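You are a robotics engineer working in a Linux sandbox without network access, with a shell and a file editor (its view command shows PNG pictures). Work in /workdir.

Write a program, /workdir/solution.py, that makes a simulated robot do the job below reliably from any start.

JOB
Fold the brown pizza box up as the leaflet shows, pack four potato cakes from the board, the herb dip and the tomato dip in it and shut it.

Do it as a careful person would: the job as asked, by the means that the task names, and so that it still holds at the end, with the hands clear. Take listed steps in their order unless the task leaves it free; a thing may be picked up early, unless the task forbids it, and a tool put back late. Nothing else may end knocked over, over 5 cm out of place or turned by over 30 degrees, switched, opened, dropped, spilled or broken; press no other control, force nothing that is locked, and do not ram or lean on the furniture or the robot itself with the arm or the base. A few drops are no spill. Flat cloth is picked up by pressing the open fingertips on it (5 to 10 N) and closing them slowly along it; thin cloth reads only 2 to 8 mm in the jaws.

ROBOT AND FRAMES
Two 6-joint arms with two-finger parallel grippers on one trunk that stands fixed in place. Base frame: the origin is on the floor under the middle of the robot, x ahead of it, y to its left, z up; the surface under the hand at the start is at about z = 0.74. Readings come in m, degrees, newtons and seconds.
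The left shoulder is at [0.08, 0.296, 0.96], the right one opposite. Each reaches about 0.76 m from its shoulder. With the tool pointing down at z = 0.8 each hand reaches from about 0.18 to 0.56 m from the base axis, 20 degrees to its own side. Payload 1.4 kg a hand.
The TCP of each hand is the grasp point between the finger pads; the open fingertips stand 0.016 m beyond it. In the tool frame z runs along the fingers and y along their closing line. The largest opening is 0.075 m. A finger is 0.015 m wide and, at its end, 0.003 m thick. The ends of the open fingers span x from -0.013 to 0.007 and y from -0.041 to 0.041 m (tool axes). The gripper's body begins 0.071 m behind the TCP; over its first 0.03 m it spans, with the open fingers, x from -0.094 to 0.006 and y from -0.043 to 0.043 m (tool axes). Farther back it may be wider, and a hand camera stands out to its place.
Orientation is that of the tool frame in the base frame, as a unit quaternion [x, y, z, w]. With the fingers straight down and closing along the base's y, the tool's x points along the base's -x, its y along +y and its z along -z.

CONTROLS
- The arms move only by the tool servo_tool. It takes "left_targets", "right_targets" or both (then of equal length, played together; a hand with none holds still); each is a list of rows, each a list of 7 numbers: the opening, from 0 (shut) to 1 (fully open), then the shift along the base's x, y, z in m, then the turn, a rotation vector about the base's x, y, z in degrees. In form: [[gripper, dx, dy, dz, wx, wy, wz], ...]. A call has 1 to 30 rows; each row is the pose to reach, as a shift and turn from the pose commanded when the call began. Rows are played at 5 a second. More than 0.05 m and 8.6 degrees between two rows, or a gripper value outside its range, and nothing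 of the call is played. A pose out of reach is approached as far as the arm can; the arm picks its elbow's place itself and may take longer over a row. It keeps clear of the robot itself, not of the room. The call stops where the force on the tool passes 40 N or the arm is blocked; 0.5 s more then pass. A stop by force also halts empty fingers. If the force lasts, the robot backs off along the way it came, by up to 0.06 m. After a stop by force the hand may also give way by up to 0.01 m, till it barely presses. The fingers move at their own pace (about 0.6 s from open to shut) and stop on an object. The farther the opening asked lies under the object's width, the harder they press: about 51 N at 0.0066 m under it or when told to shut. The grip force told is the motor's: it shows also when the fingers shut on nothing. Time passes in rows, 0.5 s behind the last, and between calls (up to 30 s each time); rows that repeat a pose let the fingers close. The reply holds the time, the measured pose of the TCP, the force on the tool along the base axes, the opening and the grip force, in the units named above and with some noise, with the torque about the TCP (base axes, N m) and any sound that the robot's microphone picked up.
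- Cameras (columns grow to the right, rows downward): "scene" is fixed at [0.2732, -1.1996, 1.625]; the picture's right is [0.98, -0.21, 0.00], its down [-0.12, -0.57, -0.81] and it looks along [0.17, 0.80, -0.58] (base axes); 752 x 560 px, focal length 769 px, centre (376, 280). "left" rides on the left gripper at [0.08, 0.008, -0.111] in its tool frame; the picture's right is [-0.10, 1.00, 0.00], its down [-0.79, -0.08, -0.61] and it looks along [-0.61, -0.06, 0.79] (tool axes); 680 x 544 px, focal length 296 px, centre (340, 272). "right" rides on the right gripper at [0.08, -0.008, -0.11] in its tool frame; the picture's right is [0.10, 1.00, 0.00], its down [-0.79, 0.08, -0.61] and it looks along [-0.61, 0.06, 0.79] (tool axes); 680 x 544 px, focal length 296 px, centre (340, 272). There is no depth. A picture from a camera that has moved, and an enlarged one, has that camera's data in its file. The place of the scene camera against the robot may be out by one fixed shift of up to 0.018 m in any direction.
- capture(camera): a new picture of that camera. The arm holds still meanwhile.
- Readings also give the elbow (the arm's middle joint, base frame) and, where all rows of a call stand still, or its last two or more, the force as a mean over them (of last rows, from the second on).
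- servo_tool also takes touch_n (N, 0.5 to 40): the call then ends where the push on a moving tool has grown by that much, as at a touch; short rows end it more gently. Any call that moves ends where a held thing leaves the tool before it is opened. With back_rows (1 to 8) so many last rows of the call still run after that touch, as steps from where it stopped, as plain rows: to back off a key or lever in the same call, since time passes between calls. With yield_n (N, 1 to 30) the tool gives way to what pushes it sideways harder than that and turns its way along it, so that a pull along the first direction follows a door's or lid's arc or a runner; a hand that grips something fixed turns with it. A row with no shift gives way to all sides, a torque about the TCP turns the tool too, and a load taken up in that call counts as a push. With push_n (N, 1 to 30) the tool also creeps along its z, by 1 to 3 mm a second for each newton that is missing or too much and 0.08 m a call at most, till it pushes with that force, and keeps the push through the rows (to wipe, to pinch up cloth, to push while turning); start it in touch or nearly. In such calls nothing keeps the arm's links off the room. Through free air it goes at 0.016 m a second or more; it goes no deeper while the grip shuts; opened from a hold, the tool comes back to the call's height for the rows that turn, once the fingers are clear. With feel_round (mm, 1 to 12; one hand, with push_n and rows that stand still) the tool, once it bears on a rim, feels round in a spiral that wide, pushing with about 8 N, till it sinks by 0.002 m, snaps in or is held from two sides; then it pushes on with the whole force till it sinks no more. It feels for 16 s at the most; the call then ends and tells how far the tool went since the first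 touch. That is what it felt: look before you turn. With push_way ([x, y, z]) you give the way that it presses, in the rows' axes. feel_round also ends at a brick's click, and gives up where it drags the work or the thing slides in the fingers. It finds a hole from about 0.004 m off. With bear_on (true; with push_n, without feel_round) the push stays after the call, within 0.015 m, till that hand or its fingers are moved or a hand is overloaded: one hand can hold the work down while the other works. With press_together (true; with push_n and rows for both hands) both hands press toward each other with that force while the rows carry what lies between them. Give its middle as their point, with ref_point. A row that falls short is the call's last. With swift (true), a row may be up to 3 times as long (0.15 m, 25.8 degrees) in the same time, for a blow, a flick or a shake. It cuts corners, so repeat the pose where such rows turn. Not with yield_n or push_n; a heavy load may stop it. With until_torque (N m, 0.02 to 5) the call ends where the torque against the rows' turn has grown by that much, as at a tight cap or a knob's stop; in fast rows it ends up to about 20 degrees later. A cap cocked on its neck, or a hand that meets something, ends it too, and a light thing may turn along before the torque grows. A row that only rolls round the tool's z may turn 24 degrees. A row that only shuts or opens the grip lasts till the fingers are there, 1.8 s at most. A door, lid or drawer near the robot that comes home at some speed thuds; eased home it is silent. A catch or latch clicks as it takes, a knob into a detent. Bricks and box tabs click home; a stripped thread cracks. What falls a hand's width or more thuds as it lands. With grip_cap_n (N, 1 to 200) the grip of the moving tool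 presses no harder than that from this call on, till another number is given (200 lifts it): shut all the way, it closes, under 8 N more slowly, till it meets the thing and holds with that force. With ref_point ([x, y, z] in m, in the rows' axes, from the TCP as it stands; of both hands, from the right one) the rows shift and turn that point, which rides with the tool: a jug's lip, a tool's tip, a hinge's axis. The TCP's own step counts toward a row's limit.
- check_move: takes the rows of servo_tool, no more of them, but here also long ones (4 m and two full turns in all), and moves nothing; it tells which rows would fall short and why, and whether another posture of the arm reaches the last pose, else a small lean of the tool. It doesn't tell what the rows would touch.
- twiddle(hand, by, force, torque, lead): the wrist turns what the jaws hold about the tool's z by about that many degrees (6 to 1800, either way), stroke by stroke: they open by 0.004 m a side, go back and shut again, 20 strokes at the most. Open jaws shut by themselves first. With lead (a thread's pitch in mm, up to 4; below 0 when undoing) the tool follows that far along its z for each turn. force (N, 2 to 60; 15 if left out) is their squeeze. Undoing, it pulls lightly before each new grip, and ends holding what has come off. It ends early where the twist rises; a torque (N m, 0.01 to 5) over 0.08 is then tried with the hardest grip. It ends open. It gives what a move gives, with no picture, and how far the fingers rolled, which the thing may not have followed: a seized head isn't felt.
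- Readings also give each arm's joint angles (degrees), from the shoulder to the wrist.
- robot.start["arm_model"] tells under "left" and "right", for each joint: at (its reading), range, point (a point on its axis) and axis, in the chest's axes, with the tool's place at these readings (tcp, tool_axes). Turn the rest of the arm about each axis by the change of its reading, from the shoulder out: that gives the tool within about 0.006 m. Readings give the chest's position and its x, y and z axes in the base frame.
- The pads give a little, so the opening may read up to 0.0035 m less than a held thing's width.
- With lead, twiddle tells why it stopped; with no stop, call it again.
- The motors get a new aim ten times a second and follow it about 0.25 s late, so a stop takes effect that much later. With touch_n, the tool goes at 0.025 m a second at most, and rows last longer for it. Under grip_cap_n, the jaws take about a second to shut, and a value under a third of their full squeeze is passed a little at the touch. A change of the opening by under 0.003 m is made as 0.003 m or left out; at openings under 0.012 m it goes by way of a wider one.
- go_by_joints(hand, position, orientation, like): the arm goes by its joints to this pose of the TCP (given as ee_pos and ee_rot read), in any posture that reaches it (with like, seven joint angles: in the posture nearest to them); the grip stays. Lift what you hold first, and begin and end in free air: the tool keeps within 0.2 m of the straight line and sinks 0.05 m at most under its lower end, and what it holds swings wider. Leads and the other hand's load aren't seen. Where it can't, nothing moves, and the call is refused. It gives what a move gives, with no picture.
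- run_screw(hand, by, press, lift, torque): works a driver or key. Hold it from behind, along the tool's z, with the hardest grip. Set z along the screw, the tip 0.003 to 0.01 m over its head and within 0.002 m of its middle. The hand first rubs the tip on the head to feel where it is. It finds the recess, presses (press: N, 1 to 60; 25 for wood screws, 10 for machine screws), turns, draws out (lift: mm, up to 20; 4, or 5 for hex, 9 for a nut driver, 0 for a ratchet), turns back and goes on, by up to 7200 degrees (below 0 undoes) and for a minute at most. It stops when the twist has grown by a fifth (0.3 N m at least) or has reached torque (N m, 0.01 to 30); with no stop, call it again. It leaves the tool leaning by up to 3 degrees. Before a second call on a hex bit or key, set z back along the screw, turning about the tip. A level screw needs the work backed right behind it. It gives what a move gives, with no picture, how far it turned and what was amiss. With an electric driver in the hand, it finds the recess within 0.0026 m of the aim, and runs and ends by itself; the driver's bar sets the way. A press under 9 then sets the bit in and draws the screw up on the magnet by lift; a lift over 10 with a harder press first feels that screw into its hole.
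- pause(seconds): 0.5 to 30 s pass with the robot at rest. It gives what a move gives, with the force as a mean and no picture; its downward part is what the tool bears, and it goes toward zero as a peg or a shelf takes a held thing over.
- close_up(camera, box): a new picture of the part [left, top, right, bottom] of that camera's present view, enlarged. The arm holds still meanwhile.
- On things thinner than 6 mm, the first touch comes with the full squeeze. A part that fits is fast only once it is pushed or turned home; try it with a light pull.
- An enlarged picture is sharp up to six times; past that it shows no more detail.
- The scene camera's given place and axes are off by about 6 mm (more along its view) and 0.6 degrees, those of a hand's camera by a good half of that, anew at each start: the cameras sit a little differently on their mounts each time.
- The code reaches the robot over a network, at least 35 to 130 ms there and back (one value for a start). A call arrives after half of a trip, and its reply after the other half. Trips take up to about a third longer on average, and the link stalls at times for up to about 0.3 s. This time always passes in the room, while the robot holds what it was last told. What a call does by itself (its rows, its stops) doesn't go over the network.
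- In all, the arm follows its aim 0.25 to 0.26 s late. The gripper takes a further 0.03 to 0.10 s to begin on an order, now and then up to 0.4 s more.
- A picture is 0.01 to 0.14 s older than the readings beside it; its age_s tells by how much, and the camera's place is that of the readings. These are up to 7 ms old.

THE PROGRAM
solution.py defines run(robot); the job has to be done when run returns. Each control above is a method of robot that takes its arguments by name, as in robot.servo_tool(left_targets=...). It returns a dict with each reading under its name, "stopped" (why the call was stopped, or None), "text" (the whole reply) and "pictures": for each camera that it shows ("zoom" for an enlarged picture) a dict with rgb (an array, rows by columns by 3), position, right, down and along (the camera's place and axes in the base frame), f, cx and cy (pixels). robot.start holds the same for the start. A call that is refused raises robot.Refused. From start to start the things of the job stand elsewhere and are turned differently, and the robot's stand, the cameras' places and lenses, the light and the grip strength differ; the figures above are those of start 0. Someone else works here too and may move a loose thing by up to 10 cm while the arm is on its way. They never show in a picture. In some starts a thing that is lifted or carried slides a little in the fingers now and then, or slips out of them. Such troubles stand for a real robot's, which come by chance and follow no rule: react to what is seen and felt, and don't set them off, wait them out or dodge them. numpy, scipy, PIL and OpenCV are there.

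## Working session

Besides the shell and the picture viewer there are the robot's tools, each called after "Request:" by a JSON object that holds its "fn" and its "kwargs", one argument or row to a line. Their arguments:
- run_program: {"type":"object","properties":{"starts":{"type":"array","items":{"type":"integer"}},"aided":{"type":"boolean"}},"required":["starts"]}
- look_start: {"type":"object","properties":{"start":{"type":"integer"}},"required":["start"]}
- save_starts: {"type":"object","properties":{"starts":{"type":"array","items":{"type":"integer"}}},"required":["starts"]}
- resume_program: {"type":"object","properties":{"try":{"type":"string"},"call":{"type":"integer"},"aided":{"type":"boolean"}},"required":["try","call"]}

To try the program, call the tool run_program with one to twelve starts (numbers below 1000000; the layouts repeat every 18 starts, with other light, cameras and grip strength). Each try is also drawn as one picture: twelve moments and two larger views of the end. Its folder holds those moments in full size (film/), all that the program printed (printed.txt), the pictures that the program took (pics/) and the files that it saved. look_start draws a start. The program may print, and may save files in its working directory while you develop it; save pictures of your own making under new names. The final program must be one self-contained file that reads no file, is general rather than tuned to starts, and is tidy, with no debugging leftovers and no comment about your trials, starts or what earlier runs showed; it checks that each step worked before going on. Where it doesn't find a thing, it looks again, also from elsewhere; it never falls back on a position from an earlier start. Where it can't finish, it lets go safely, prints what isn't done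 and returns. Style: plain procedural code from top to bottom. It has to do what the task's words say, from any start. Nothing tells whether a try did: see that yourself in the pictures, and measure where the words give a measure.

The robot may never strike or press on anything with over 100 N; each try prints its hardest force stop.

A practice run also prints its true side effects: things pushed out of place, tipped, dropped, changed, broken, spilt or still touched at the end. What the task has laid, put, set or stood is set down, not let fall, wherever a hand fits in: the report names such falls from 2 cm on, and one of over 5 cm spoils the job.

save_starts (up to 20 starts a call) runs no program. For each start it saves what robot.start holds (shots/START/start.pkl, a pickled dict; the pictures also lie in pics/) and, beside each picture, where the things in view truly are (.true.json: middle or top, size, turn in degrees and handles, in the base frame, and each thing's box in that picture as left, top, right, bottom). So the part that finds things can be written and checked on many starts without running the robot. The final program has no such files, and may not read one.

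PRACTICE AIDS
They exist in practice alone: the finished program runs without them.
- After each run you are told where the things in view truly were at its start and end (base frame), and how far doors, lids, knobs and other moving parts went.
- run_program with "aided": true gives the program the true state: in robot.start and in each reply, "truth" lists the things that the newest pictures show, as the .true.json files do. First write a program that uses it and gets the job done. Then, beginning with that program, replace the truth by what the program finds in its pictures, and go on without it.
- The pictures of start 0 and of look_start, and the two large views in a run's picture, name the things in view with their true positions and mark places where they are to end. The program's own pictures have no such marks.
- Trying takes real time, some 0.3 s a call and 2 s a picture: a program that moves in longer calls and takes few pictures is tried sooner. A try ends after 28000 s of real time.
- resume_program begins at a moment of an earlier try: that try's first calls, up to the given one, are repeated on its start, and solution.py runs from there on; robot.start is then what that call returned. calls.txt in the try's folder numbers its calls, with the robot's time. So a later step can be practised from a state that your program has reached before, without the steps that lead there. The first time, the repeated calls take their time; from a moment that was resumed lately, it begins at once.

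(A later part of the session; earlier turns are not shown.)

```bash
cd /workdir && ls && wc -l core.py see.py look.py fold.py front.py lid.py pack.py main.py dev.py && cat mk.sh && cat core.py
```

```text
L.pkl
LAY.pkl
core.py
dev.py
e0.py
e1.py
e10.py
e11.py
e12.py
e13.py
e14.py
e15.py
e16.py
e2.py
e3.py
e4.py
e5.py
e6.py
e7.py
e8.py
e9.py
fold.py
front.py
last.sh
lg.sh
lg2.sh
lid.py
look.py
lr.sh
main.py
mk.sh
mke12.sh
offc.py
old
pack.py
pics
pr.sh
runs
see.py
sheet.py
shots
solution.py
start0
t10.py
t11.py
t12.py
t13.py
t14.py
t15.py
t16.py
t17.py
t18.py
t19.py
t20.py
t21.py
t22.py
t23.py
t4.py
t5.py
t5b.py
t9.py
tools.py
v
  301 core.py
  357 see.py
   96 look.py
  277 fold.py
  168 front.py
  108 lid.py
  166 pack.py
   71 main.py
   96 dev.py
 1640 total
#!/bin/bash
# mk.sh driver.py [state.pkl ...]
cat core.py see.py look.py fold.py front.py lid.py pack.py main.py dev.py "$1" > solution.py
shift
if [ -n "$1" ]; then python -c "
import zlib,base64,sys;print('BLOB=%r'%[base64.b64encode(zlib.compress(open(f,'rb').read())).decode() for f in sys.argv[1:]])" "$@" >> solution.py; fi
cat >> solution.py <<'Y'
_run=run
def run(robot):
    try: _run(Spy(robot))
    except Failed as e: say('FAILED',e)
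Y
python -c "import ast;ast.parse(open('solution.py').read())"
import re
from contextlib import suppress
import numpy as np
import cv2
from types import SimpleNamespace as Bag
from scipy.ndimage import map_coordinates
from scipy.optimize import least_squares
from scipy.spatial.transform import Rotation as Rot

HANDS = ('left', 'right')
UP = np.array([0, 0, 1.])
USED = [0, 1, 3, 4, 5, 6]
FRICTION = np.array([.35, 1.2, .9, .75, .75, .75])
STIFFNESS = np.radians([80, 80, 80, 10, 10, 10])
SAG = np.array([0, 0, 0, 5.7, 6.9, 0])
DROOP = np.array([0, 0, 0, 4.3, 3.1, 3.1])
TABLE = .74
W = Bag()


class Failed(Exception):
    """The job cannot be finished."""


class Hitch(Failed):
    """A move was refused or cut short; the step may be tried again."""


def unit(v):
    v = np.asarray(v, float)
    return v / np.linalg.norm(v)


def heading(v):
    return np.degrees(np.arctan2(v[1], v[0]))


def wrap(angle):
    return (angle + 180) % 360 - 180


def rot(axis, deg):
    x, y, z = unit(axis)
    K = np.array([[0, -z, y], [z, 0, -x], [-y, x, 0]])
    return np.eye(3) + np.sin(np.radians(deg)) * K + (1 - np.cos(np.radians(deg))) * K @ K


def rotvec(R):
    return Rot.from_matrix(R).as_rotvec()


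def lean(towards, deg):
    return unit(towards) * np.sin(np.radians(deg)) - UP * np.cos(np.radians(deg))


def tool(z, y):
    z = unit(z)
    y = unit(y - z * (y @ z))
    return np.column_stack([np.cross(y, z), y, z])


def tip(opening=0, finger=0, back=0):
    return np.array([0, finger * opening * .0375, .016 - back])


def weight_levers(p, R, axes, points):
    return (axes * np.cross(p + R @ [-.04, 0, -.09] - points, -UP)).sum(1)


def forward(model, q, droop=True):
    """Tool position and axes, joint axes and points on them, at these joint readings."""
    if droop and model.droop.any():
        q = q + model.droop * weight_levers(*forward(model, q, False))
    R, t, axes, points = np.eye(3), np.zeros(3), [], []
    for axis, point, angle in zip(model.axes, model.points, q - model.zero):
        axes.append(R @ axis)
        points.append(R @ point + t)
        Q = rot(axis, angle)
        t, R = t + R @ (point - Q @ point), R @ Q
    return R @ model.tcp + t, R @ model.tool, np.array(axes), np.array(points)


def inverse(model, p, R, q, steps=40, slack=0):
    for _ in range(steps):
        p0, R0, axes, points = forward(model, q)
        e = np.r_[p - p0, .2 * rotvec(R @ R0.T)]
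        if np.abs(e).max() < 2e-5:
            break
        J = np.vstack([np.cross(axes, p0 - points).T, .2 * axes.T])
        dq = np.degrees(np.linalg.solve(J.T @ J + 1e-5 * np.eye(6), J.T @ e))
        q = np.clip(q + dq * min(1, 25 / np.abs(dq).max()), model.limits[:, 0] - slack, model.limits[:, 1] + slack)
    return q, np.linalg.norm(e)


def corrected(model, errors):
    """The arm as it truly is, given the errors of its six joints' zeros and the shift and tilt of its foot."""
    Q, foot = Rot.from_rotvec([*errors[9:11], 0]).as_matrix(), np.r_[model.points[0, :2], TABLE]
    points = (np.vstack([model.points, model.tcp]) - foot) @ Q.T + foot + errors[6:9]
    return Bag(zero=model.zero - errors[:6], axes=model.axes @ Q.T, points=points[:6], tcp=points[6], tool=Q @ model.tool, limits=model.limits, droop=DROOP)


def read_pose(h):
    return np.array(W.reply[h + '_ee_pos']), Rot.from_quat(W.reply[h + '_ee_rot']).as_matrix()


def read_joints(h):
    return inverse(W.arm[h].told, *read_pose(h), np.array(W.reply[h + '_joint angles'])[USED], slack=10)[0]


def true_pose(h):
    return forward(W.arm[h].true, read_joints(h))[:2]


def fingertip(h, finger=0):
    p, R = true_pose(h)
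    return p + R @ tip(width(h) / .075, finger)


def width(h):
    return W.reply[h + '_gripper_width']


def force(h):
    return np.array(W.reply[h + '_wrist_force'])


def adopt(h):
    """Plan on from where the arm really is."""
    a = W.arm[h]
    a.q, a.slip, a.trim, a.push = read_joints(h), np.zeros(6), np.zeros(6), np.zeros(3)
    a.p, a.R = true_pose(h)


def regain(h):
    """After a stop the commanded pose is only roughly known; in free air, command a known one."""
    a = W.arm[h]
    if a.lost:
        joints, a.lost = list(W.reply[h + '_joint angles']), False
        with suppress(W.robot.Refused):
            W.reply = W.robot.go_by_joints(hand=h, position=a.sent[0].tolist(), orientation=Rot.from_matrix(a.sent[1]).as_quat().tolist(), like=joints)


def set_up(robot):
    W.robot, W.reply, W.arm, W.food, W.clicks, W.latched = robot, robot.start, {}, [], 0, False
    for h in HANDS:
        m, chest = robot.start['arm_model'][h], np.array([0, 0, .96])
        told = Bag(zero=np.array(m['at'])[USED], points=np.array(m['point'])[USED] + chest, axes=np.array([unit(m['axis'][j]) for j in USED]),
                   limits=np.array(m['range'])[USED], tcp=np.array(m['tcp']) + chest, tool=Rot.from_matrix(np.array(m['tool_axes']).T).as_matrix(), droop=np.zeros(6))
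        W.arm[h] = Bag(told=told, true=told, foot=told.points[0], mount=np.zeros(6), g=min(1, width(h) / .075), sent=read_pose(h), lost=False)
        adopt(h)
        (p, R), (camera_p, camera_R) = read_pose(h), picture_pose(robot.start['pictures'][h])
        W.arm[h].camera_p, W.arm[h].camera_R = R.T @ (camera_p - p), R.T @ camera_R


def way(at=None, R=None, g=None, push=None, lever=0, ref=None, n=1, step=.025, turn=5):
    return Bag(at=at, R=R, g=g, push=push, lever=lever, ref=tip() if ref is None else ref, n=n, step=step, turn=turn)


def between(p0, R0, p1, R1, n):
    w = rotvec(R1 @ R0.T)
    return [(p0 + (p1 - p0) * k / n, Rot.from_rotvec(w * k / n).as_matrix() @ R0) for k in range(1, n + 1)]


def row_count(p0, R0, p1, R1, step, turn):
    return int(np.ceil(max(np.linalg.norm(p1 - p0) / step, np.degrees(np.linalg.norm(rotvec(R1 @ R0.T))) / turn, 1e-9)))


def plan(h, ways):
    a = W.arm[h]
    p, R, g, push, q, rows = a.p, a.R, a.g, a.push, a.q, []
    for w in ways:
        start = p + R @ w.ref
        goal, R1 = start if w.at is None else np.asarray(w.at, float), R if w.R is None else w.R
        push1 = push if w.push is None else np.asarray(w.push, float)
        g = g if w.g is None else w.g
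        n = max(w.n, row_count(start, R, goal, R1, w.step, w.turn))
        for k, (point, Rk) in enumerate(between(start, R, goal, R1, n), 1):
            p = point - Rk @ w.ref
            q, miss = inverse(a.true, p, Rk, q)
            rows.append(Bag(p=p, R=Rk, q=q, g=g, push=push + (push1 - push) * k / n, point=point + w.lever, miss=miss))
        R, push = R1, push1
    return rows


def command(h, row):
    a = W.arm[h]
    a.slip = np.clip(a.slip + (row.q - a.q) / (.08 + .08 * np.linalg.norm(row.push)), -1, 1)
    a.q, a.p, a.R, a.g, a.push = row.q, row.p, row.R, row.g, row.push
    p, R, axes, points = forward(a.true, row.q, False)
    load = (axes * np.cross(row.point - points, row.push)).sum(1) / STIFFNESS
    sag = SAG * weight_levers(p, R, axes, points) + [0, .1, .1, 0, 0, 0]
    return forward(a.told, np.clip(row.q + a.trim + a.slip * FRICTION - sag + load, a.told.limits[:, 0] + .2, a.told.limits[:, 1] - .2))[:2]


def play(plans, holding=False, **options):
    """Send the planned rows, once the robot has confirmed that it can follow them."""
    last, rows, origin = {h: W.arm[h].sent for h in plans}, {h: [] for h in plans}, []
    for k in range(max(map(len, plans.values()))):
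        goals = {h: command(h, v[min(k, len(v) - 1)]) for h, v in plans.items()}
        parts = max(row_count(*last[h], *goals[h], .048, 8.3) for h in plans)
        for h in plans:
            rows[h] += [(*pose, W.arm[h].g) for pose in between(*last[h], *goals[h], parts)]
        origin += [k] * parts
        last = goals
    stretched(plans)  #DEV
    done = 0
    while done < len(origin):
        targets = {h: np.array([[g, *(p - W.arm[h].sent[0]), *np.degrees(rotvec(R @ W.arm[h].sent[1].T))] for p, R, g in v[done:done + 30]])
                   for h, v in rows.items()}
        count = min(np.argmax(np.r_[np.linalg.norm(t[:, 4:], axis=1), 180] > 150) for t in targets.values())
        targets = {h + '_targets': t[:count].tolist() for h, t in targets.items()}
        verdict = W.robot.check_move(**targets)['text']
        if 'short' in verdict:
            for h in plans:
                adopt(h)
            raise Hitch(verdict)
        W.reply = W.robot.servo_tool(**targets, **options)
        for h, v in rows.items():
            W.arm[h].sent = v[done + count - 1][:2]
        W.clicks += 'click' in W.reply['text']
        trace()  #DEV
        if W.reply['stopped'] or 'out of reach' in W.reply['text']:
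            for h in HANDS:
                adopt(h)
                W.arm[h].sent, W.arm[h].lost = read_pose(h), True
            row = re.search(r'stopped in row (\d+).*left the tool', W.reply['text'])
            if row and not holding:
                k = origin[min(done + int(row[1]), len(origin) - 1)]
                return play({h: v[min(k, len(v) - 1):] for h, v in plans.items()}, **options)
            raise Hitch(W.reply['stopped'] or 'a move fell short')
        done += count


def allowed(h, rows):
    """Whether the robot would follow these planned rows; nothing moves."""
    a, kept = W.arm[h], dict(vars(W.arm[h]))
    poses = [command(h, row) for row in rows][::-(len(rows) // 30 + 1)][::-1]
    vars(a).update(kept)
    targets = [[a.g, *(p - a.sent[0]), *np.degrees(rotvec(R @ a.sent[1].T))] for p, R in poses]
    return max(r.miss for r in rows) < .002 and 'short' not in W.robot.check_move(**{h + '_targets': targets})['text']


def go(left=None, right=None, **options):
    plans = {h: plan(h, w if isinstance(w, list) else [w]) for h, w in zip(HANDS, (left, right)) if w is not None}
    for h, v in plans.items():
        if max(r.miss for r in v) > .006:
            raise Hitch(f'a move is out of the {h} hand\'s reach')
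    play(plans, **options)


def move(h, *ways, **options):
    go(**{h: list(ways)}, **options)


def trim(h, gain=1):
    """Lean the command against whatever keeps the arm off its planned pose; a gain of 0 takes that back."""
    a, q = W.arm[h], read_joints(h)
    a.trim, a.q = a.trim + gain * (a.q - q) if gain else np.zeros(6), q


def solve(h, point, R, ref=None):
    """Joint angles that put the tool's point ref at point, and how far they miss."""
    p = point - R @ (tip() if ref is None else ref)
    a = W.arm[h]
    bearing, sense = heading(p - .17 * R[:, 2] - a.foot), np.sign(a.told.axes[0, 2])
    roll = heading(tool(R[:, 2], rot(UP, bearing)[:, 1]).T @ R[:, 0])
    return inverse(a.true, p, R, np.array([sense * bearing, 35, 100, 25, 90, sense * np.clip(roll, -115, 115)]))


def easier(h, point, R):
    """R or R rolled by half a turn, whichever leaves the wrist more room."""
    options = [R, R @ np.diag([-1., -1, 1])]
    cost = [miss * 1e4 + abs(q[5]) for q, miss in (solve(h, point, o) for o in options)]
    return options[int(np.argmin(cost))]


def room(h, point, R, ref=None):
    """Degrees left to the nearest joint limit at this pose; negative where it is out of reach."""
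    q, miss = solve(h, point, R, ref)
    limits = W.arm[h].told.limits
    return -miss * 500 if miss > .0005 else min((q - limits[:, 0]).min(), (limits[:, 1] - q).min())


def travel_rows(h, point, R, g=None, ref=None):
    a = W.arm[h]
    goal, miss = solve(h, point, R, ref)
    if miss > .002:
        raise Hitch(f'the {h} hand cannot reach {np.round(point, 3)}')
    start = a.q
    n = int(np.abs(goal - start).max() / 6) + 1
    rows = []
    for k in range(1, n + 1):
        q = start + (goal - start) * k / n
        p, Rk = forward(a.true, q)[:2]
        rows.append(Bag(p=p, R=Rk, q=q, g=a.g if g is None else g, push=np.zeros(3), point=p, miss=0))
    return rows + rows[-1:] * 2


def travel(h, point, R, g=None, ref=None):
    regain(h)
    play({h: travel_rows(h, point, R, g, ref)})
```

```bash
cd /workdir && cat pack.py main.py
```

```text
# ---------------------------------------------------------------- packing

BOARD, FLOOR = TABLE + .008, TABLE + .003
ORDERED = {'cake': 4, 'herb dip': 1, 'tomato dip': 1}
# The jaws are never asked to shut farther than this, which bounds the squeeze.
GRIP = {'cake': .0395, 'herb dip': .0425, 'tomato dip': .0425}
# Places in the box, filled from the back to the front.
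SLOTS = [(x, y) for y in (.056, .002, -.052) for x in (-.032, .04)]


def packing_place():
    """Where the box is clear of the board and of the table's edge, with all of its floor in the left hand's reach."""
    for x in np.arange(.39, .325, -.01):
        aside = [(f.at[1], max(0, abs(f.at[0] - x) - .1)) for f in W.food]
        y = min([-.085] + [food - .103 - np.sqrt(.068 ** 2 - gap ** 2) for food, gap in aside if gap < .068])
        if radius('left', np.array([x + .032, y - .056, 0])) < .585 or x < W.edge + .06:
            break
    return x, y


def in_box(point):
    return W.box.B.T @ (point - W.box.c)


def is_inside(point):
    return abs(in_box(point)[:2]).max() < .095


def food_in(view, least_steep=.6):
    return [f for floor in (BOARD, FLOOR) for f in find_food(view, floor, least_steep) if is_inside(f.at) == (floor == FLOOR)]


def slot_of(item):
    return next((slot for slot in SLOTS if np.linalg.norm(in_box(item.at)[:2] - slot) < .016), None)


def take_stock():
    """Look for the food in the box and round it, from more places as long as some is missing."""
    found, put_in = [], [Bag(kind=f.kind, at=f.at, worth=0) for f in W.food if is_inside(f.at)]
    stations = [(on_box(0, -.09), -90), (on_box(.1, -.02), 0), ((.3, .16), 0), ((.46, .26), -90), ((.42, .3), 0), ((.45, .03), 0), ((.25, .3), -90), ((.3, .05), 45), ((.45, .15), 45)]
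    for k, (over, facing) in enumerate(stations):
        found += food_in(look_down('left', np.r_[over[:2], TABLE], rot(UP, facing)[:, 0]))
        W.food = [f for kind, count in ORDERED.items() for f in [f for f in merge_food(found + put_in) if f.kind == kind][:count]]
        if k and sum(f.worth > 0 for f in W.food) == len(SLOTS):
            break
    print('stock', k, *[f'{f.kind[0]}{sq((in_box(f.at)[:2] * 1000).round().astype(int))}:{f.worth*100:.0f}' for f in W.food]);save()  #DEV
    if len(W.food) < len(SLOTS):
        raise Failed('some of the food is not found')


def slant_for(point):
    """How far the left hand has to lean outward to reach the point with its elbow still well bent; a stretched arm is unsteady."""
    return np.clip((radius('left', point) - .464 + .14 * (point[2] - TABLE)) / .0042, 12, 46)


def over(point, height, bearing, slant, **more):
    """The left hand above the point, pointing towards the bearing with its camera side down."""
    point = point + UP * height
    return way(point, posture(bearing, max(slant, slant_for(point)), bearing), **more)


def holds(item):
    return W.arm['left'].g == GRIP[item.kind] / .075 and GRIP[item.kind] + .0003 < width('left') < .056


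def ways_in(item):
    """How clear of its neighbours the open fingers get round the item, and from which bearing; the clearest first."""
    def gap(bearing):
        goal, across = over(item.at, .007, bearing, 0), rot(UP, bearing)[:, 1] * .039
        if room('left', goal.at, goal.R) < 1:
            return -1
        return min(.039, *(np.linalg.norm((f.at - item.at - side * across)[:2]) for f in W.food if f is not item for side in (-1, 1))) - .025

    straight = heading(item.at - W.arm['left'].foot)
    return sorted(((gap(straight + d), straight + d) for d in (0, 15, -15, 30, -30, 45, -45, 60, -60, 75, -75)), key=lambda option: -option[0])


def free_bearing(item, slant):
    """The clearest bearing for taking the item at which the arm keeps off the robot's body."""
    for gap, bearing in ways_in(item):
        goal = over(item.at, 0, bearing, slant)
        print('  try', round(gap * 1000), round(bearing), round(slant), item.at[:2]) if LOUD[0] else 0  #DEV
        if room('left', goal.at, goal.R) > 1 and allowed('left', travel_rows('left', goal.at, goal.R)):
            return bearing
    raise Hitch(f'the {item.kind} cannot be reached')


def pick(item, bearing, slant):
    """Look at the item from above and from close by, and take it gently."""
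    opening = .064 if is_inside(item.at) else .075
    for height in (.1, .04):
        goal = over(item.at, height, bearing, slant, g=opening / .075)
        if height > .05:
            travel('left', goal.at, goal.R, goal.g)
        else:
            move('left', goal, way(n=2))
        view = develop(take_view('left'))
        seen_here = [f for f in food_in(view, .42) if f.kind == item.kind and np.linalg.norm((f.at - item.at)[:2]) < (.04 if height > .05 else .012)]
        food_seen(view, item, seen_here)  #DEV
        if not seen_here:
            raise Hitch(f'the {item.kind} is not where it was')
        item.at = seen_here[0].at
    if not is_inside(item.at) and cv2.pointPolygonTest(W.board, item.at[:2].tolist(), True) < -.035:
        item.at[2] = FLOOR
    move('left', over(item.at, .04, bearing, slant), over(item.at, .007, bearing, slant, step=.012), way(n=2), way(g=GRIP[item.kind] / .075, n=9), grip_cap_n=3.5)
    print(f"g{item.kind[0]}{width('left')*1000:.1f}/{W.reply['left_finger_force']}")  #DEV
    if not holds(item):
        raise Hitch(f'the {item.kind} is not in the fingers')


def set_down(point, bearing, slant):
    """Lower the held item a little short of the point, slide it there and let it go."""
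    short = point - rot(UP, bearing)[:, 0] * .008
    move('left', over(short, .08, bearing, slant), over(short, .013, bearing, slant, step=.012), way(n=1), holding=True)
    rp('short', 'left')  #DEV
    move('left', over(point, .008, bearing, slant, n=3), way(n=2), holding=True)
    rp('down', 'left')  #DEV
    move('left', way(g=(width('left') + .011) / .075, n=4), over(point, .1, bearing, slant, step=.018), way(g=1, n=3))


def transfer(item, slot):
    target, place_bearing = on_box(*slot, FLOOR - TABLE), heading(W.box.B[:, 1]) + 18
    pick_slant = max(slant_for(item.at), slant_for(target))
    pick_bearing = place_bearing if is_inside(item.at) else free_bearing(item, pick_slant)
    place_slant = max(slant_for(target), pick_slant - 8)
    pick(item, pick_bearing, pick_slant)
    try:
        move('left', over(item.at, .08, pick_bearing, pick_slant, step=.018), over(target, .08, place_bearing, place_slant), way(n=2), holding=True)
        found = fit_box([develop(take_view('left'))], W.box, (), .008, 0)
        seen(found, ())  #DEV
        if found.share < .55 or np.linalg.norm(found.box.c - W.box.c) > .012:
            raise Hitch('the box has been moved')
        set_down(target, place_bearing, place_slant)
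    except Hitch:
        if holds(item):
            rise('left', .085)
            set_down(item.at, pick_bearing, pick_slant)
        raise
    item.at = target
    view = develop(take_view('left'))
    placed = [f for f in food_in(view) if f.kind == item.kind and slot_of(f) == slot]
    food_seen(view, item, placed)  #DEV
    if not placed:
        raise Hitch(f'the {item.kind} is not in its place')
    item.at = placed[0].at


def pack():
    (x, y), fresh = W.packing_place, False
    for attempt in range(16):
        if not fresh:
            observe(0, ['lid'], 'left')
            if np.linalg.norm(W.box.c[:2] - (x, y)) > .02 or abs(wrap(W.box.yaw - 181)) > 6:
                place_box(x, y, .1, .008)
                park('right')
            take_stock()
        loose = [f for f in W.food if slot_of(f) is None]
        if not loose and not fresh:
            return
        if loose:
            slot = next(s for s in SLOTS if s not in map(slot_of, W.food))
            item = min(loose, key=lambda f: -1 if is_inside(f.at) else radius('left', f.at) - 30 * ways_in(f)[0][0])
        fresh = bool(loose) and try_to(transfer, item, slot)
    raise Failed('the food cannot be packed')


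# ---------------------------------------------------------------- the job

def clear_of_food(y, distance):
    """This y for the box's middle, or one that keeps it so far from all the food."""
    return min([y] + [f.at[1] - distance for f in W.food])


def fold_sides():
    """Stand the sides up. The inner wall is given a slight lift first, for the fingers to get under it later."""
    y = clear_of_food(-.28, .305)
    raise_flap('inner wall', y, 22, 18)
    for name in ('near side', 'far side'):
        raise_flap(name, y, 80.5, 74)


def fold_ears():
    for name in ('far front ear', 'far back ear', 'near front ear', 'near back ear'):
        fold_ear(name, clear_of_food(-.28, .305))


def fold_front():
    x = max(.39, W.edge + .06)
    raise_front(x, clear_of_food(-.28, .305))
    latch_front(x, clear_of_food(-.2, .22))


def fold_lid():
    """Turn the wings and the flap in while the table still backs the lid, then raise the back wall."""
    y = clear_of_food(-.09, .178)
    for name, goal, least in (('near wing', 89, 85), ('far wing', 89, 85), ('flap', 48, 40)):
        raise_flap(name, y, goal, least)
    mark('wings')  #DEV
    raise_lid(*W.packing_place)


def look_round():
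    survey()
    gauge();print('edge',round(W.edge,3))  #DEV
    take_stock()
    W.board = cv2.convexHull(np.float32([f.at[:2] for f in W.food]))
    W.packing_place = packing_place()


STEPS = [('finding the box and the food', look_round), ('folding the sides up', fold_sides), ('folding the ears in', fold_ears),
         ('folding the front wall', fold_front), ('folding the lid', fold_lid), ('packing', pack), ('shutting the box', shut_lid)]


def run(robot):
    set_up(robot)
    done = 0
    done = begin(robot)  #DEV
    try:
        for name, step in STEPS[done:]:
            for attempt in range(3):
                if try_to(step):
                    break
                if done:
                    observe(-.1, (), 'left')
            else:
                raise Failed('the arms are hindered')
            done += 1
            W.done = done;mark(name)  #DEV
        print('The box is folded, packed and shut.')
    except (Failed, robot.Refused) as reason:
        say('FAILED', reason)  #DEV
        print(f'Not done: {", ".join(name for name, step in STEPS[done:])} ({reason}).')
    let_go()
    for h in HANDS:
        try_to(park, h)
```

```bash
cd /workdir && cat fold.py look.py
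```

```text
# ---------------------------------------------------------------- moving the box about

def reach_over(h, point, R, opening, ref=None, height=.085):
    a = W.arm[h]
    if np.linalg.norm(a.p - point) > .1 or a.R[:, 1] @ R[:, 1] < .8:
        rise(h, min(.1, point[2] + height - TABLE))
        travel(h, point + UP * height, R, opening / .075, ref)


def make_way():
    """Take the right hand aside, by whichever way is free, if it is close to the left one."""
    a = W.arm['right']
    for shift in ((.03, -.13, .01), (.04, -.04, .04), (0, -.13, .06), (-.03, -.13, .01), (0, 0, .08), (0, -.13, 0)):
        if np.linalg.norm(a.p - W.arm['left'].p) < .19:
            with suppress(Hitch):
                rise('right', .08)
                move('right', way(a.p + a.R @ tip() + shift))


def let_go():
    """Open and lift the hands; the left opens wide while the front wall is loose, since that springs after the fingers."""
    for h in HANDS[::-1] * 3:
        with suppress(Hitch):
            if W.arm[h].p[2] < TABLE + .11:
                trim(h, 0)
                move(h, way(g=min(1, width(h) / .075 + (.3 if W.latched or h == 'right' else 1)), push=0 * UP, n=4))
                rise(h, .12)
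        make_way()


def try_to(step, *args):
    """Carry out a step; after a hitch, free the hands so that it can be tried anew."""
    try:
        step(*args)
        return True
    except Hitch as hitch:
        print('HITCH', step.__name__, str(hitch)[:150])  #DEV
        let_go()
        return False


def radius(h, point):
    return np.linalg.norm((point - W.arm[h].foot)[:2])


def drag(start, end, press=8):
    """Press the shut fingertips on the card and draw it along."""
    h = min(HANDS, key=lambda h: max(radius(h, start), radius(h, end)) + .08 * (h == 'left'))
    park(HANDS[h == 'left'])
    R = upright(h, max(start, end, key=lambda p: radius(h, p)))
    reach_over(h, start, R, 0)
    move(h, way(start + UP * .015, R, 0), way(n=1), way(start + UP * .003, n=2), way(push=-press * UP, n=3))
    landed = fingertip(h)
    move(h, way(end + UP * .003, push=-press * UP + .4 * press * unit(end - start), step=.012), way(n=2))
    end = end + (end - start - fingertip(h) + landed) * [1, 1, 0]
    move(h, way(end + UP * .003, n=2), way(n=2), way(push=0 * UP, n=3), way(end + UP * .08))
    if h == 'left':
        park(h)


def swing(goal):
    """Turn the flat blank by drawing the end that is farther off to its place; the other end stays about where it is."""
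    def path(spot):
        return on_box(*spot), goal.c + goal.B @ [*spot, 0]

    front, lid = (abs(np.subtract(*path((0, y)))[0]) for y in (-.15, .35))
    spots = [(.075, -.13), (0, -.13), (-.075, -.13)] if front > lid else [(.115, .3), (.06, .372), (0, .372), (-.06, .372), (-.115, .3)]
    drag(*next((p for p in map(path, spots) if min(p[0][0], p[1][0]) > max(W.edge + .02, .28)), path(spots[-1])))


def carry(goal):
    """Take the box by its near side and slide it to the goal."""
    h, grip = 'right', np.array([.0965 + .03 / np.tan(np.radians(W.box.angle['near side'])), .02, .03])
    start, end = on_box(*grip), goal.c + goal.B @ grip
    R = max((easier(h, start, hand_turn(W.box.B[:, 0], 1, slant, 0)) for slant in (0, 25, -25)), key=lambda R: min(2, room(h, start, R)))
    reach_over(h, start, R, .05, height=.06)
    move(h, way(start + UP * .04, R, .6), way(start), way(n=1), way(g=0, n=6), grip_cap_n=35)
    move(h, way(start + UP * .004), way(end + UP * .004, goal.B @ W.box.B.T @ R, step=.015, turn=4), way(end, n=2))
    move(h, way(g=.5, n=3), way(end + UP * .05))


def place_box(x, y, along=0, slack=.015):
    park('left')
    for attempt in range(9):
        askew = wrap(181 - W.box.yaw)
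        goal, square = new_box(x, y, W.box.yaw + np.clip(askew, -50, 50)), abs(askew) < 4
        if square and np.linalg.norm(goal.c - W.box.c) < slack + .002 * attempt:
            return
        if W.box.angle['near side'] > 70:
            try_to(carry, goal)
        elif square:
            try_to(drag, on_box(0, .06), on_box(0, .06) + goal.c - W.box.c)
        else:
            try_to(swing, goal)
        W.box = new_box(*goal.c[:2], goal.yaw, W.box.angle) if square or W.box.angle['near side'] > 70 else W.box
        observe(along, far=not square)
    raise Failed('the box cannot be brought to its working place')


# ---------------------------------------------------------------- creasing flaps

# Where along its crease a flap is worked, its length, and the hand's tilt for lifting it and for folding it over.
FLAPS = {'inner wall': (0, .0502, 48, 0), 'near side': (.04, .0511, 42, 33), 'far side': (.04, .0511, 55, 38),
         'near wing': (.25, .04, 42, 33), 'far wing': (.25, .04, 48, 38), 'flap': (0, .041, 48, 38)}


def hand_turn(out, roll, slant, tilt):
    """The hand astride a crease: closing across it, slanted along it, tilted about it with the fingers pointing out."""
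    return rot(np.cross(out, UP), tilt) @ tool(-UP, roll * out) @ rot([0, 1, 0], -slant)


def best_roll(h, point, out, tilts):
    return max((1, -1), key=lambda roll: min(room(h, point, hand_turn(out, roll, 0, tilt)) for tilt in tilts))


def stance(name):
    """How the right hand stands to a flap, tilting no farther than the arm allows."""
    _, pivot, out, _ = PANELS[name]
    along, length, tilt, steep = FLAPS[name]
    crease, out = on_box(pivot[0], pivot[1] + along), W.box.B @ [*out, 0]
    roll = best_roll('right', crease, out, (0, 25))
    if name == 'flap':
        crease = crease + hand_turn(out, roll, 0, 0)[:, 0] * .04
    most = lambda wish, inside: next((t for t in range(wish, 20, -2) if room('right', crease - out * inside, hand_turn(out, roll, 0, t)) > 4), 20)
    radial = unit((crease - W.arm['right'].foot) * [1, 1, 0]) @ out
    return Bag(crease=crease, out=out, roll=roll, length=length, angle=max(0, W.box.angle[name]), tilt=most(tilt, .012), steep=most(steep, .06),
               radial=radial, inward=-out * (1 - .3 * max(radial, 0)))


def lift_stroke(s, tilt, dip, inside=.012, press=20):
    """One fingertip holds the card down inside the crease; the other catches the flap's edge, and the hand rocks back."""
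    h, height = 'right', s.length * np.sin(np.radians(s.angle))

    def pose(tilt, w=None, **k):
        b = np.radians(max(tilt, 0))
        t = b + np.arcsin(min(1, (height + inside * np.sin(b)) / s.length))
        w = w or inside * np.cos(b) + s.length * np.cos(t - b)
        return way(s.crease + s.out * (shift - inside) + UP * .003, hand_turn(s.out, s.roll, 0, tilt), ref=tip(w / .075, -s.roll), **k)

    shift = .002 * s.radial
    opening = min(.075, inside + s.length * np.cos(np.radians(s.angle)) + .012)
    start = pose(-dip, opening)
    reach_over(h, start.at, start.R, opening, start.ref)
    move(h, way(start.at + UP * .01, start.R, opening / .075, ref=start.ref), way(n=3), pose(-dip, opening, n=2), way(push=-press * UP, n=5), way(n=1),
         pose(-dip, g=0, push=-press * UP + 3 * s.inward, lever=s.out * opening / 2, n=3), way(n=3), grip_cap_n=12)
    rp(f'close{tilt}', h)  #DEV
    move(h, *[pose(b, push=-np.interp(b, (24, 42), (press, 13)) * UP + np.interp(b, (24, 42), (3, 1)) * s.inward) for b in np.arange(0, tilt + 1, 3)], way(n=1))
    rp('rot', h)  #DEV
    p, R = true_pose(h)
    shift = (p + R @ tip(width(h) / .075, -s.roll) - s.crease) @ s.out + inside - .002
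    end = pose(-dip, opening)
    move(h, pose(tilt, opening, g=opening / .075, push=-4 * UP, n=4), way(end.at + UP * .012, push=0 * UP, ref=end.ref, n=2), way(end.at + UP * .02, end.R, ref=end.ref))


def straddle(s, inside, angle):
    """Tilt and opening of a hand whose inner fingertip stands inside the crease while its outer finger holds the flap at this angle."""
    t = np.radians(angle)
    if angle < 90 + s.steep:
        b = np.radians(np.interp(angle, (55, 80 + s.steep), (3, s.steep)))
        return np.degrees(b), min(.075, (inside + s.length * np.cos(t)) * np.cos(b) + (s.length * np.sin(t) - .003) * np.sin(b) + .0015 * np.sin(t - b))
    b = np.radians(s.steep)
    r = np.interp(angle, (90 + s.steep, 170), (inside * np.sin(b) + .003 * np.cos(b), min(s.length - .009, inside - .01)))
    across, up = inside + r * np.cos(t) + .0015 * np.sin(t), r * np.sin(t) - .0015 * np.cos(t) - .003
    return np.degrees(np.arctan2(up, across)), np.hypot(across, up)


def fold_over(s, inside, goal):
    """With one fingertip pressed on the card inside the crease, draw the raised flap over to the goal and let it spring back."""
    def pose(tilt, w, lift=0, drawn=0, **k):
        point = s.crease + s.out * (shift - inside - drawn) + UP * (.003 + .003 * np.sin(np.radians(tilt)) + lift)
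        return way(point, hand_turn(s.out, s.roll, 0, tilt), w / .075, ref=tip(w / .075, -s.roll), **k)

    h, shift, press = 'right', .005 * s.radial, 15 + 3 * max(s.radial, 0)
    start = pose(3, .075, .06)
    reach_over(h, start.at, start.R, .075, start.ref, .03)
    move(h, start, way(n=4), grip_cap_n=30)
    for attempt in range(3):
        move(h, pose(3, .075, .008), way(n=2), pose(3, .075, n=2), pose(3, .075, push=-press * UP, n=4), way(n=1))
        p, R = true_pose(h)
        landed = (s.crease - p - R @ tip(1, -s.roll)) @ s.out
        if abs(landed - inside) < .003 or attempt == 2:
            break
        move(h, pose(3, .075, push=0 * UP, n=3), pose(3, .075, .01))
        shift += landed - inside
    drawn = lambda a: np.interp(a, (90, 150), (0, .006 * (s.radial < .5)))
    bent = lambda a: pose(*straddle(s, landed, a), drawn=drawn(a), push=-press * UP + np.interp(a, (s.angle, 110, 145, 170), (1.5, 4, 4, 2)) * s.inward, turn=6.5)
    easing = [pose(*straddle(s, landed, a), drawn=drawn(goal), push=-np.interp(a, (90, goal), (8, press)) * UP, turn=6.5) for a in np.linspace(goal, 90, 7)[1:]]
    rp('pressed', h)  #DEV
    move(h, *map(bent, np.arange(85, min(s.angle, 84), -5)[::-1]))
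    rp('half', h)  #DEV
    move(h, *map(bent, np.linspace(85, goal, 11)[1:]), way(n=14), *easing)
    rp('eased', h)  #DEV
    move(h, pose(5, .075, drawn=drawn(goal), push=-5 * UP, n=2), pose(3, .075, .005, drawn(goal), push=0 * UP, n=2), pose(3, .075, .07, drawn(goal)))


def turn_over(s, goal=147):
    """Pinch the raised flap from above, turn it far over about its crease, hold it there and bring it back to square."""
    def pose(angle, shift=0, **k):
        a = np.radians(angle)
        return way(s.crease + UP * HALF + .014 * (s.out * np.cos(a) + UP * np.sin(a)) + shift, hand_turn(s.out, s.roll, 0, angle - 90), **k)

    h, leaning = 'right', s.length * np.cos(np.radians(s.angle))
    start = pose(90, s.out * leaning / 2)
    reach_over(h, start.at, start.R, leaning + .03, height=.06)
    move(h, way(start.at + UP * .05, start.R, (leaning + .03) / .075), start, way(n=2), way(g=.15, n=3), pose(90, g=0, n=3), way(push=-2 * UP, n=2), grip_cap_n=40)
    rp('pinched', h)  #DEV
    move(h, *[pose(a, push=-5 * UP) for a in np.linspace(90, goal, 13)], way(n=12))
    rp('over', h)  #DEV
    move(h, way(n=30))
    rp('held', h)  #DEV
    move(h, *[pose(a, push=0 * UP) for a in np.linspace(goal, 90, 13)], way(g=.4, n=3), way(pose(90).at + UP * .06))
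    W.box.angle.update({'far front ear': -13, 'far back ear': -13})  # the floor has splayed them


def x_for(name, overhang=0):
    """Where the box's middle has to be for this crease to be in easy reach, and to overhang the table by no more than so much."""
    return max(.385, W.edge + .055) if 'far' in name else max(.405, W.edge + .097 - overhang)


def raise_flap(name, y, goal, least):
    """Work a flap, with the box at this y, till it stays at the goal angle by itself."""
    is_side, along, folds, smooth = 'side' in name, {'inner wall': -.19, 'flap': .37}.get(name, .25 * ('wing' in name)), 0, True
    dips = [2.5, 4, 3.2, 5, 1.5]
    for attempt in range(16):
        if W.box.angle[name] >= goal or folds >= 3 and W.box.angle[name] >= least:
            return
        lifting = W.box.angle[name] < (40 if is_side else 55)
        place_box(x_for(name, 0 if lifting and name != 'flap' else .035), y, along, .015 if smooth else .006)
        s = stance(name)
        if lifting:
            smooth = try_to(lift_stroke, s, 15 if name == 'flap' and s.angle > 35 else s.tilt, dips[0])
            W.box.angle[name] += 15
        else:
            inside = min(.057 if is_side else .052, .066 - s.length * np.cos(np.radians(s.angle)))
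            smooth = try_to(turn_over, s) if name == 'far side' else try_to(fold_over, s, inside, (158 if is_side else 168) if inside > .037 else 137)
            W.box.angle[name], folds = goal, folds + 1
        observe(along, [name])
        if W.box.angle[name] < min(s.angle, 15) + 5:
            dips = dips[1:] + dips[:1]
    if W.box.angle[name] < least:
        raise Failed(f'the {name} does not stay up')


def bend_ear(name, goal=166):
    """Pinch the ear from above, swing it far in about its crease and bring it back to square."""
    h, side, end = 'right', (1 if 'near' in name else -1), (1 if 'back' in name else -1)
    B, begin, hinge = W.box.B, np.clip(W.box.angle[name], -20, 90), on_box(side * .0965, end * .0985, .036)
    leaning = B[:, 0] * side * .043 * np.cos(np.radians(W.box.angle[PANELS[name][0]]))

    def pose(turn, roll, shift=0, **k):
        Q = rot(UP * side * end, turn)
        return way(hinge + Q @ B @ [0, end * .043, 0] + shift, rot(UP * side * end, max(turn, 5)) @ tool(-UP, roll * B[:, 0]), turn=8, **k)

    roll = max((1, -1), key=lambda r: min(room(h, pose(a, r).at, pose(a, r).R) for a in (begin, goal / 2, goal)))
    start = pose(begin, roll, leaning)
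    reach_over(h, start.at, start.R, .045, start.ref, .05)
    move(h, way(start.at + UP * .04, start.R, .6), start, way(n=2), way(g=.1, n=2), pose(begin, roll, g=0, n=3), way(n=2), grip_cap_n=35)
    lever = lambda a: on_box(side * .0965, 0) - pose(a, roll).at
    move(h, *[pose(a, roll, push=-3.5 * UP, lever=lever(a)) for a in [*np.arange(goal, begin, -7.5)[::-1], *[goal] * 6]])
    rp('bent', h)  #DEV
    move(h, *[pose(a, roll, push=0 * UP) for a in np.linspace(goal, 90, 11)[1:]], way(g=.3, n=3), way(pose(90, roll).at + UP * .05))


def fold_ear(name, y):
    side = PANELS[name][0]
    for attempt in range(5):
        if W.box.angle[name] > 70:
            return
        if W.box.angle[side] < 77 and all(W.box.angle[ear] < 30 for ear in NAMES if PANELS[ear][0] == side):
            raise_flap(side, y, 80.5, 74)
        place_box(x_for(name), y)
        try_to(bend_ear, name)
        W.box.angle[name] = 86
        observe(.11 if 'back' in name else -.11, [name])
    raise Failed(f'the {name} does not stay in')


# ---------------------------------------------------------------- looking round

DOWN = tool(-UP, np.array([0, 1., 0]))
PARKED = {'left': np.array([.3, .36, .94]), 'right': np.array([.24, -.55, .94])}
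# Fingertip x, y, z, then the bearing that the fingers lean towards, their lean and the hand's roll.
SURVEY = {
    'left': [(.42, .15, .86, -90, 20, 0), (.34, -.05, .86, -45, 40, -45), (.3, -.12, .88, -90, 40, 45), (.38, -.15, .88, 0, 40, -45),
             (.34, -.05, .86, 0, 40, -135), (.42, -.08, .88, -90, 20, -135), (.34, 0, .87, -135, 40, -90), (.36, .1, .88, 0, 0, -70),
             (.47, .1, .88, -20, 10, 0), (.42, .12, .86, -45, 40, -45)],
    'right': [(.38, -.5, .86, 90, 20, -45), (.38, -.5, .88, 45, 40, 45), (.4, -.4, .86, -45, 30, 90), (.3, -.15, .9, -45, 40, 135), (.4, -.2, .87, 0, 0, 70),
              (.38, -.35, .86, 180, 20, 0), (.4, -.3, .86, 0, 30, -45), (.32, -.08, .86, 0, 0, -45), (.38, -.2, .87, 90, 35, -90)]}


def posture(bearing, tilt, roll):
    return rot(np.cross(rot(UP, bearing)[:, 0], UP), tilt) @ rot(UP, roll) @ DOWN


def on_box(x, y, z=0):
    return W.box.c + W.box.B @ [x, y, z]


def upright(h, point, roll=0, easy=.44):
    """The hand rolled so far from the arm's own direction, and upright unless it has to lean forward to reach the point."""
    offset = (point - W.arm[h].foot)[:2]
    return posture(heading(offset), np.clip((np.linalg.norm(offset) - easy) / .0035, 0, 38), heading(offset) + roll)


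def rise(h, height):
    """Lift the hand till both fingertips are this far above the table, leaning it outward if the wrist needs that."""
    a = W.arm[h]
    lowest = min((a.p + a.R @ tip(a.g, finger))[2] for finger in (-1, 1))
    if lowest < TABLE + height - .005:
        goal = a.p + a.R @ tip() + UP * (TABLE + height - lowest)
        turns = (rot(np.cross(goal - a.foot, UP), outward) @ a.R for outward in range(0, 60, 4))
        move(h, way(goal, next((R for R in turns if room(h, goal, R) > 1), a.R), push=0 * UP))


def park(h):
    if np.linalg.norm(W.arm[h].p - PARKED[h]) > .05:
        rise(h, .1)
        travel(h, PARKED[h], posture(0, 0, -50 if h == 'right' else 0), 0)


def look_down(h, over, facing, height=.13):
    """A view from about above this point, the camera facing that way."""
    foot = W.arm[h].foot * [1, 1, 0]
    offset = (over + facing * .08 - foot) * [1, 1, 0]
    point = foot + unit(offset) * np.clip(np.linalg.norm(offset), .22, .52) + UP * (TABLE + height)
    rise(h, .08)
    travel(h, point, upright(h, point, np.clip(wrap(heading(facing) - heading(offset)), -108, 108), .42), 0)
    return develop(take_view(h))


def observe(y=0, worked=(), h='right', far=False):
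    """Look at the box from two sides, about this far along it, and update its pose and the worked creases' angles."""
    expected = W.box
    for distance, turn, height, lost in ((.04, 9, .13, False), (.15, 39, .15, False), (.15, 39, .13, False), (.06, 15, .18, True), (.15, 39, .14, False))[far:]:
        if lost:
            for hand in HANDS:
                park(hand)
            W.box = search([develop(take_view('scene'))], expected, .25, np.arange(-150, 151, 5))
        way_on = 1 if y > .1 or h == 'left' else -1
        stations = [(on_box(0, y - .12 * way_on), W.box.B[:, 1] * way_on), (on_box(.09, y), -W.box.B[:, 0])]
        stations.sort(key=lambda station: station[1] @ W.arm[h].R[:, 0])
        found = fit_box([look_down(h, *station, height) for station in stations], W.box, worked, distance, turn)
        W.box = reshaped(found.box, {**W.box.angle, **found.angles})
        seen(found, found.angles)  #DEV
        if found.sure:
            return
    raise Failed('the box is not seen in the shape it should have')


def survey():
    """Look at the flat blank from all round: this calibrates the arms and finds the blank and the table's edge."""
    for attempt in range(3):
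        views = []
        for h in HANDS:
            park(h)
        before = take_view('scene')
        for h in HANDS:
            for x, y, z, *turn in SURVEY[h]:
                travel(h, np.array([x, y, z]), posture(*turn), 0)
                views.append(take_view(h))
            park(h)
        after = take_view('scene')
        W.gain = {camera: table_colour([v for v in views + [after] if v.camera == camera]) for camera in (*HANDS, 'scene')}
        rough = search([develop(v) for v in views], new_box(.47, -.2, 180), .2, np.arange(-75, 76, 5))
        first, last = (search([develop(v)], rough, .14, np.arange(-30, 31, 2)) for v in (before, after))
        undisturbed = np.linalg.norm(first.c - last.c) < .009 and abs(first.yaw - last.yaw) < 3
        W.box = calibrate(views, rough) if undisturbed else None
        if W.box:
            W.edge = table_edge(views)
            return
    raise Failed('the flat box is not found')
```

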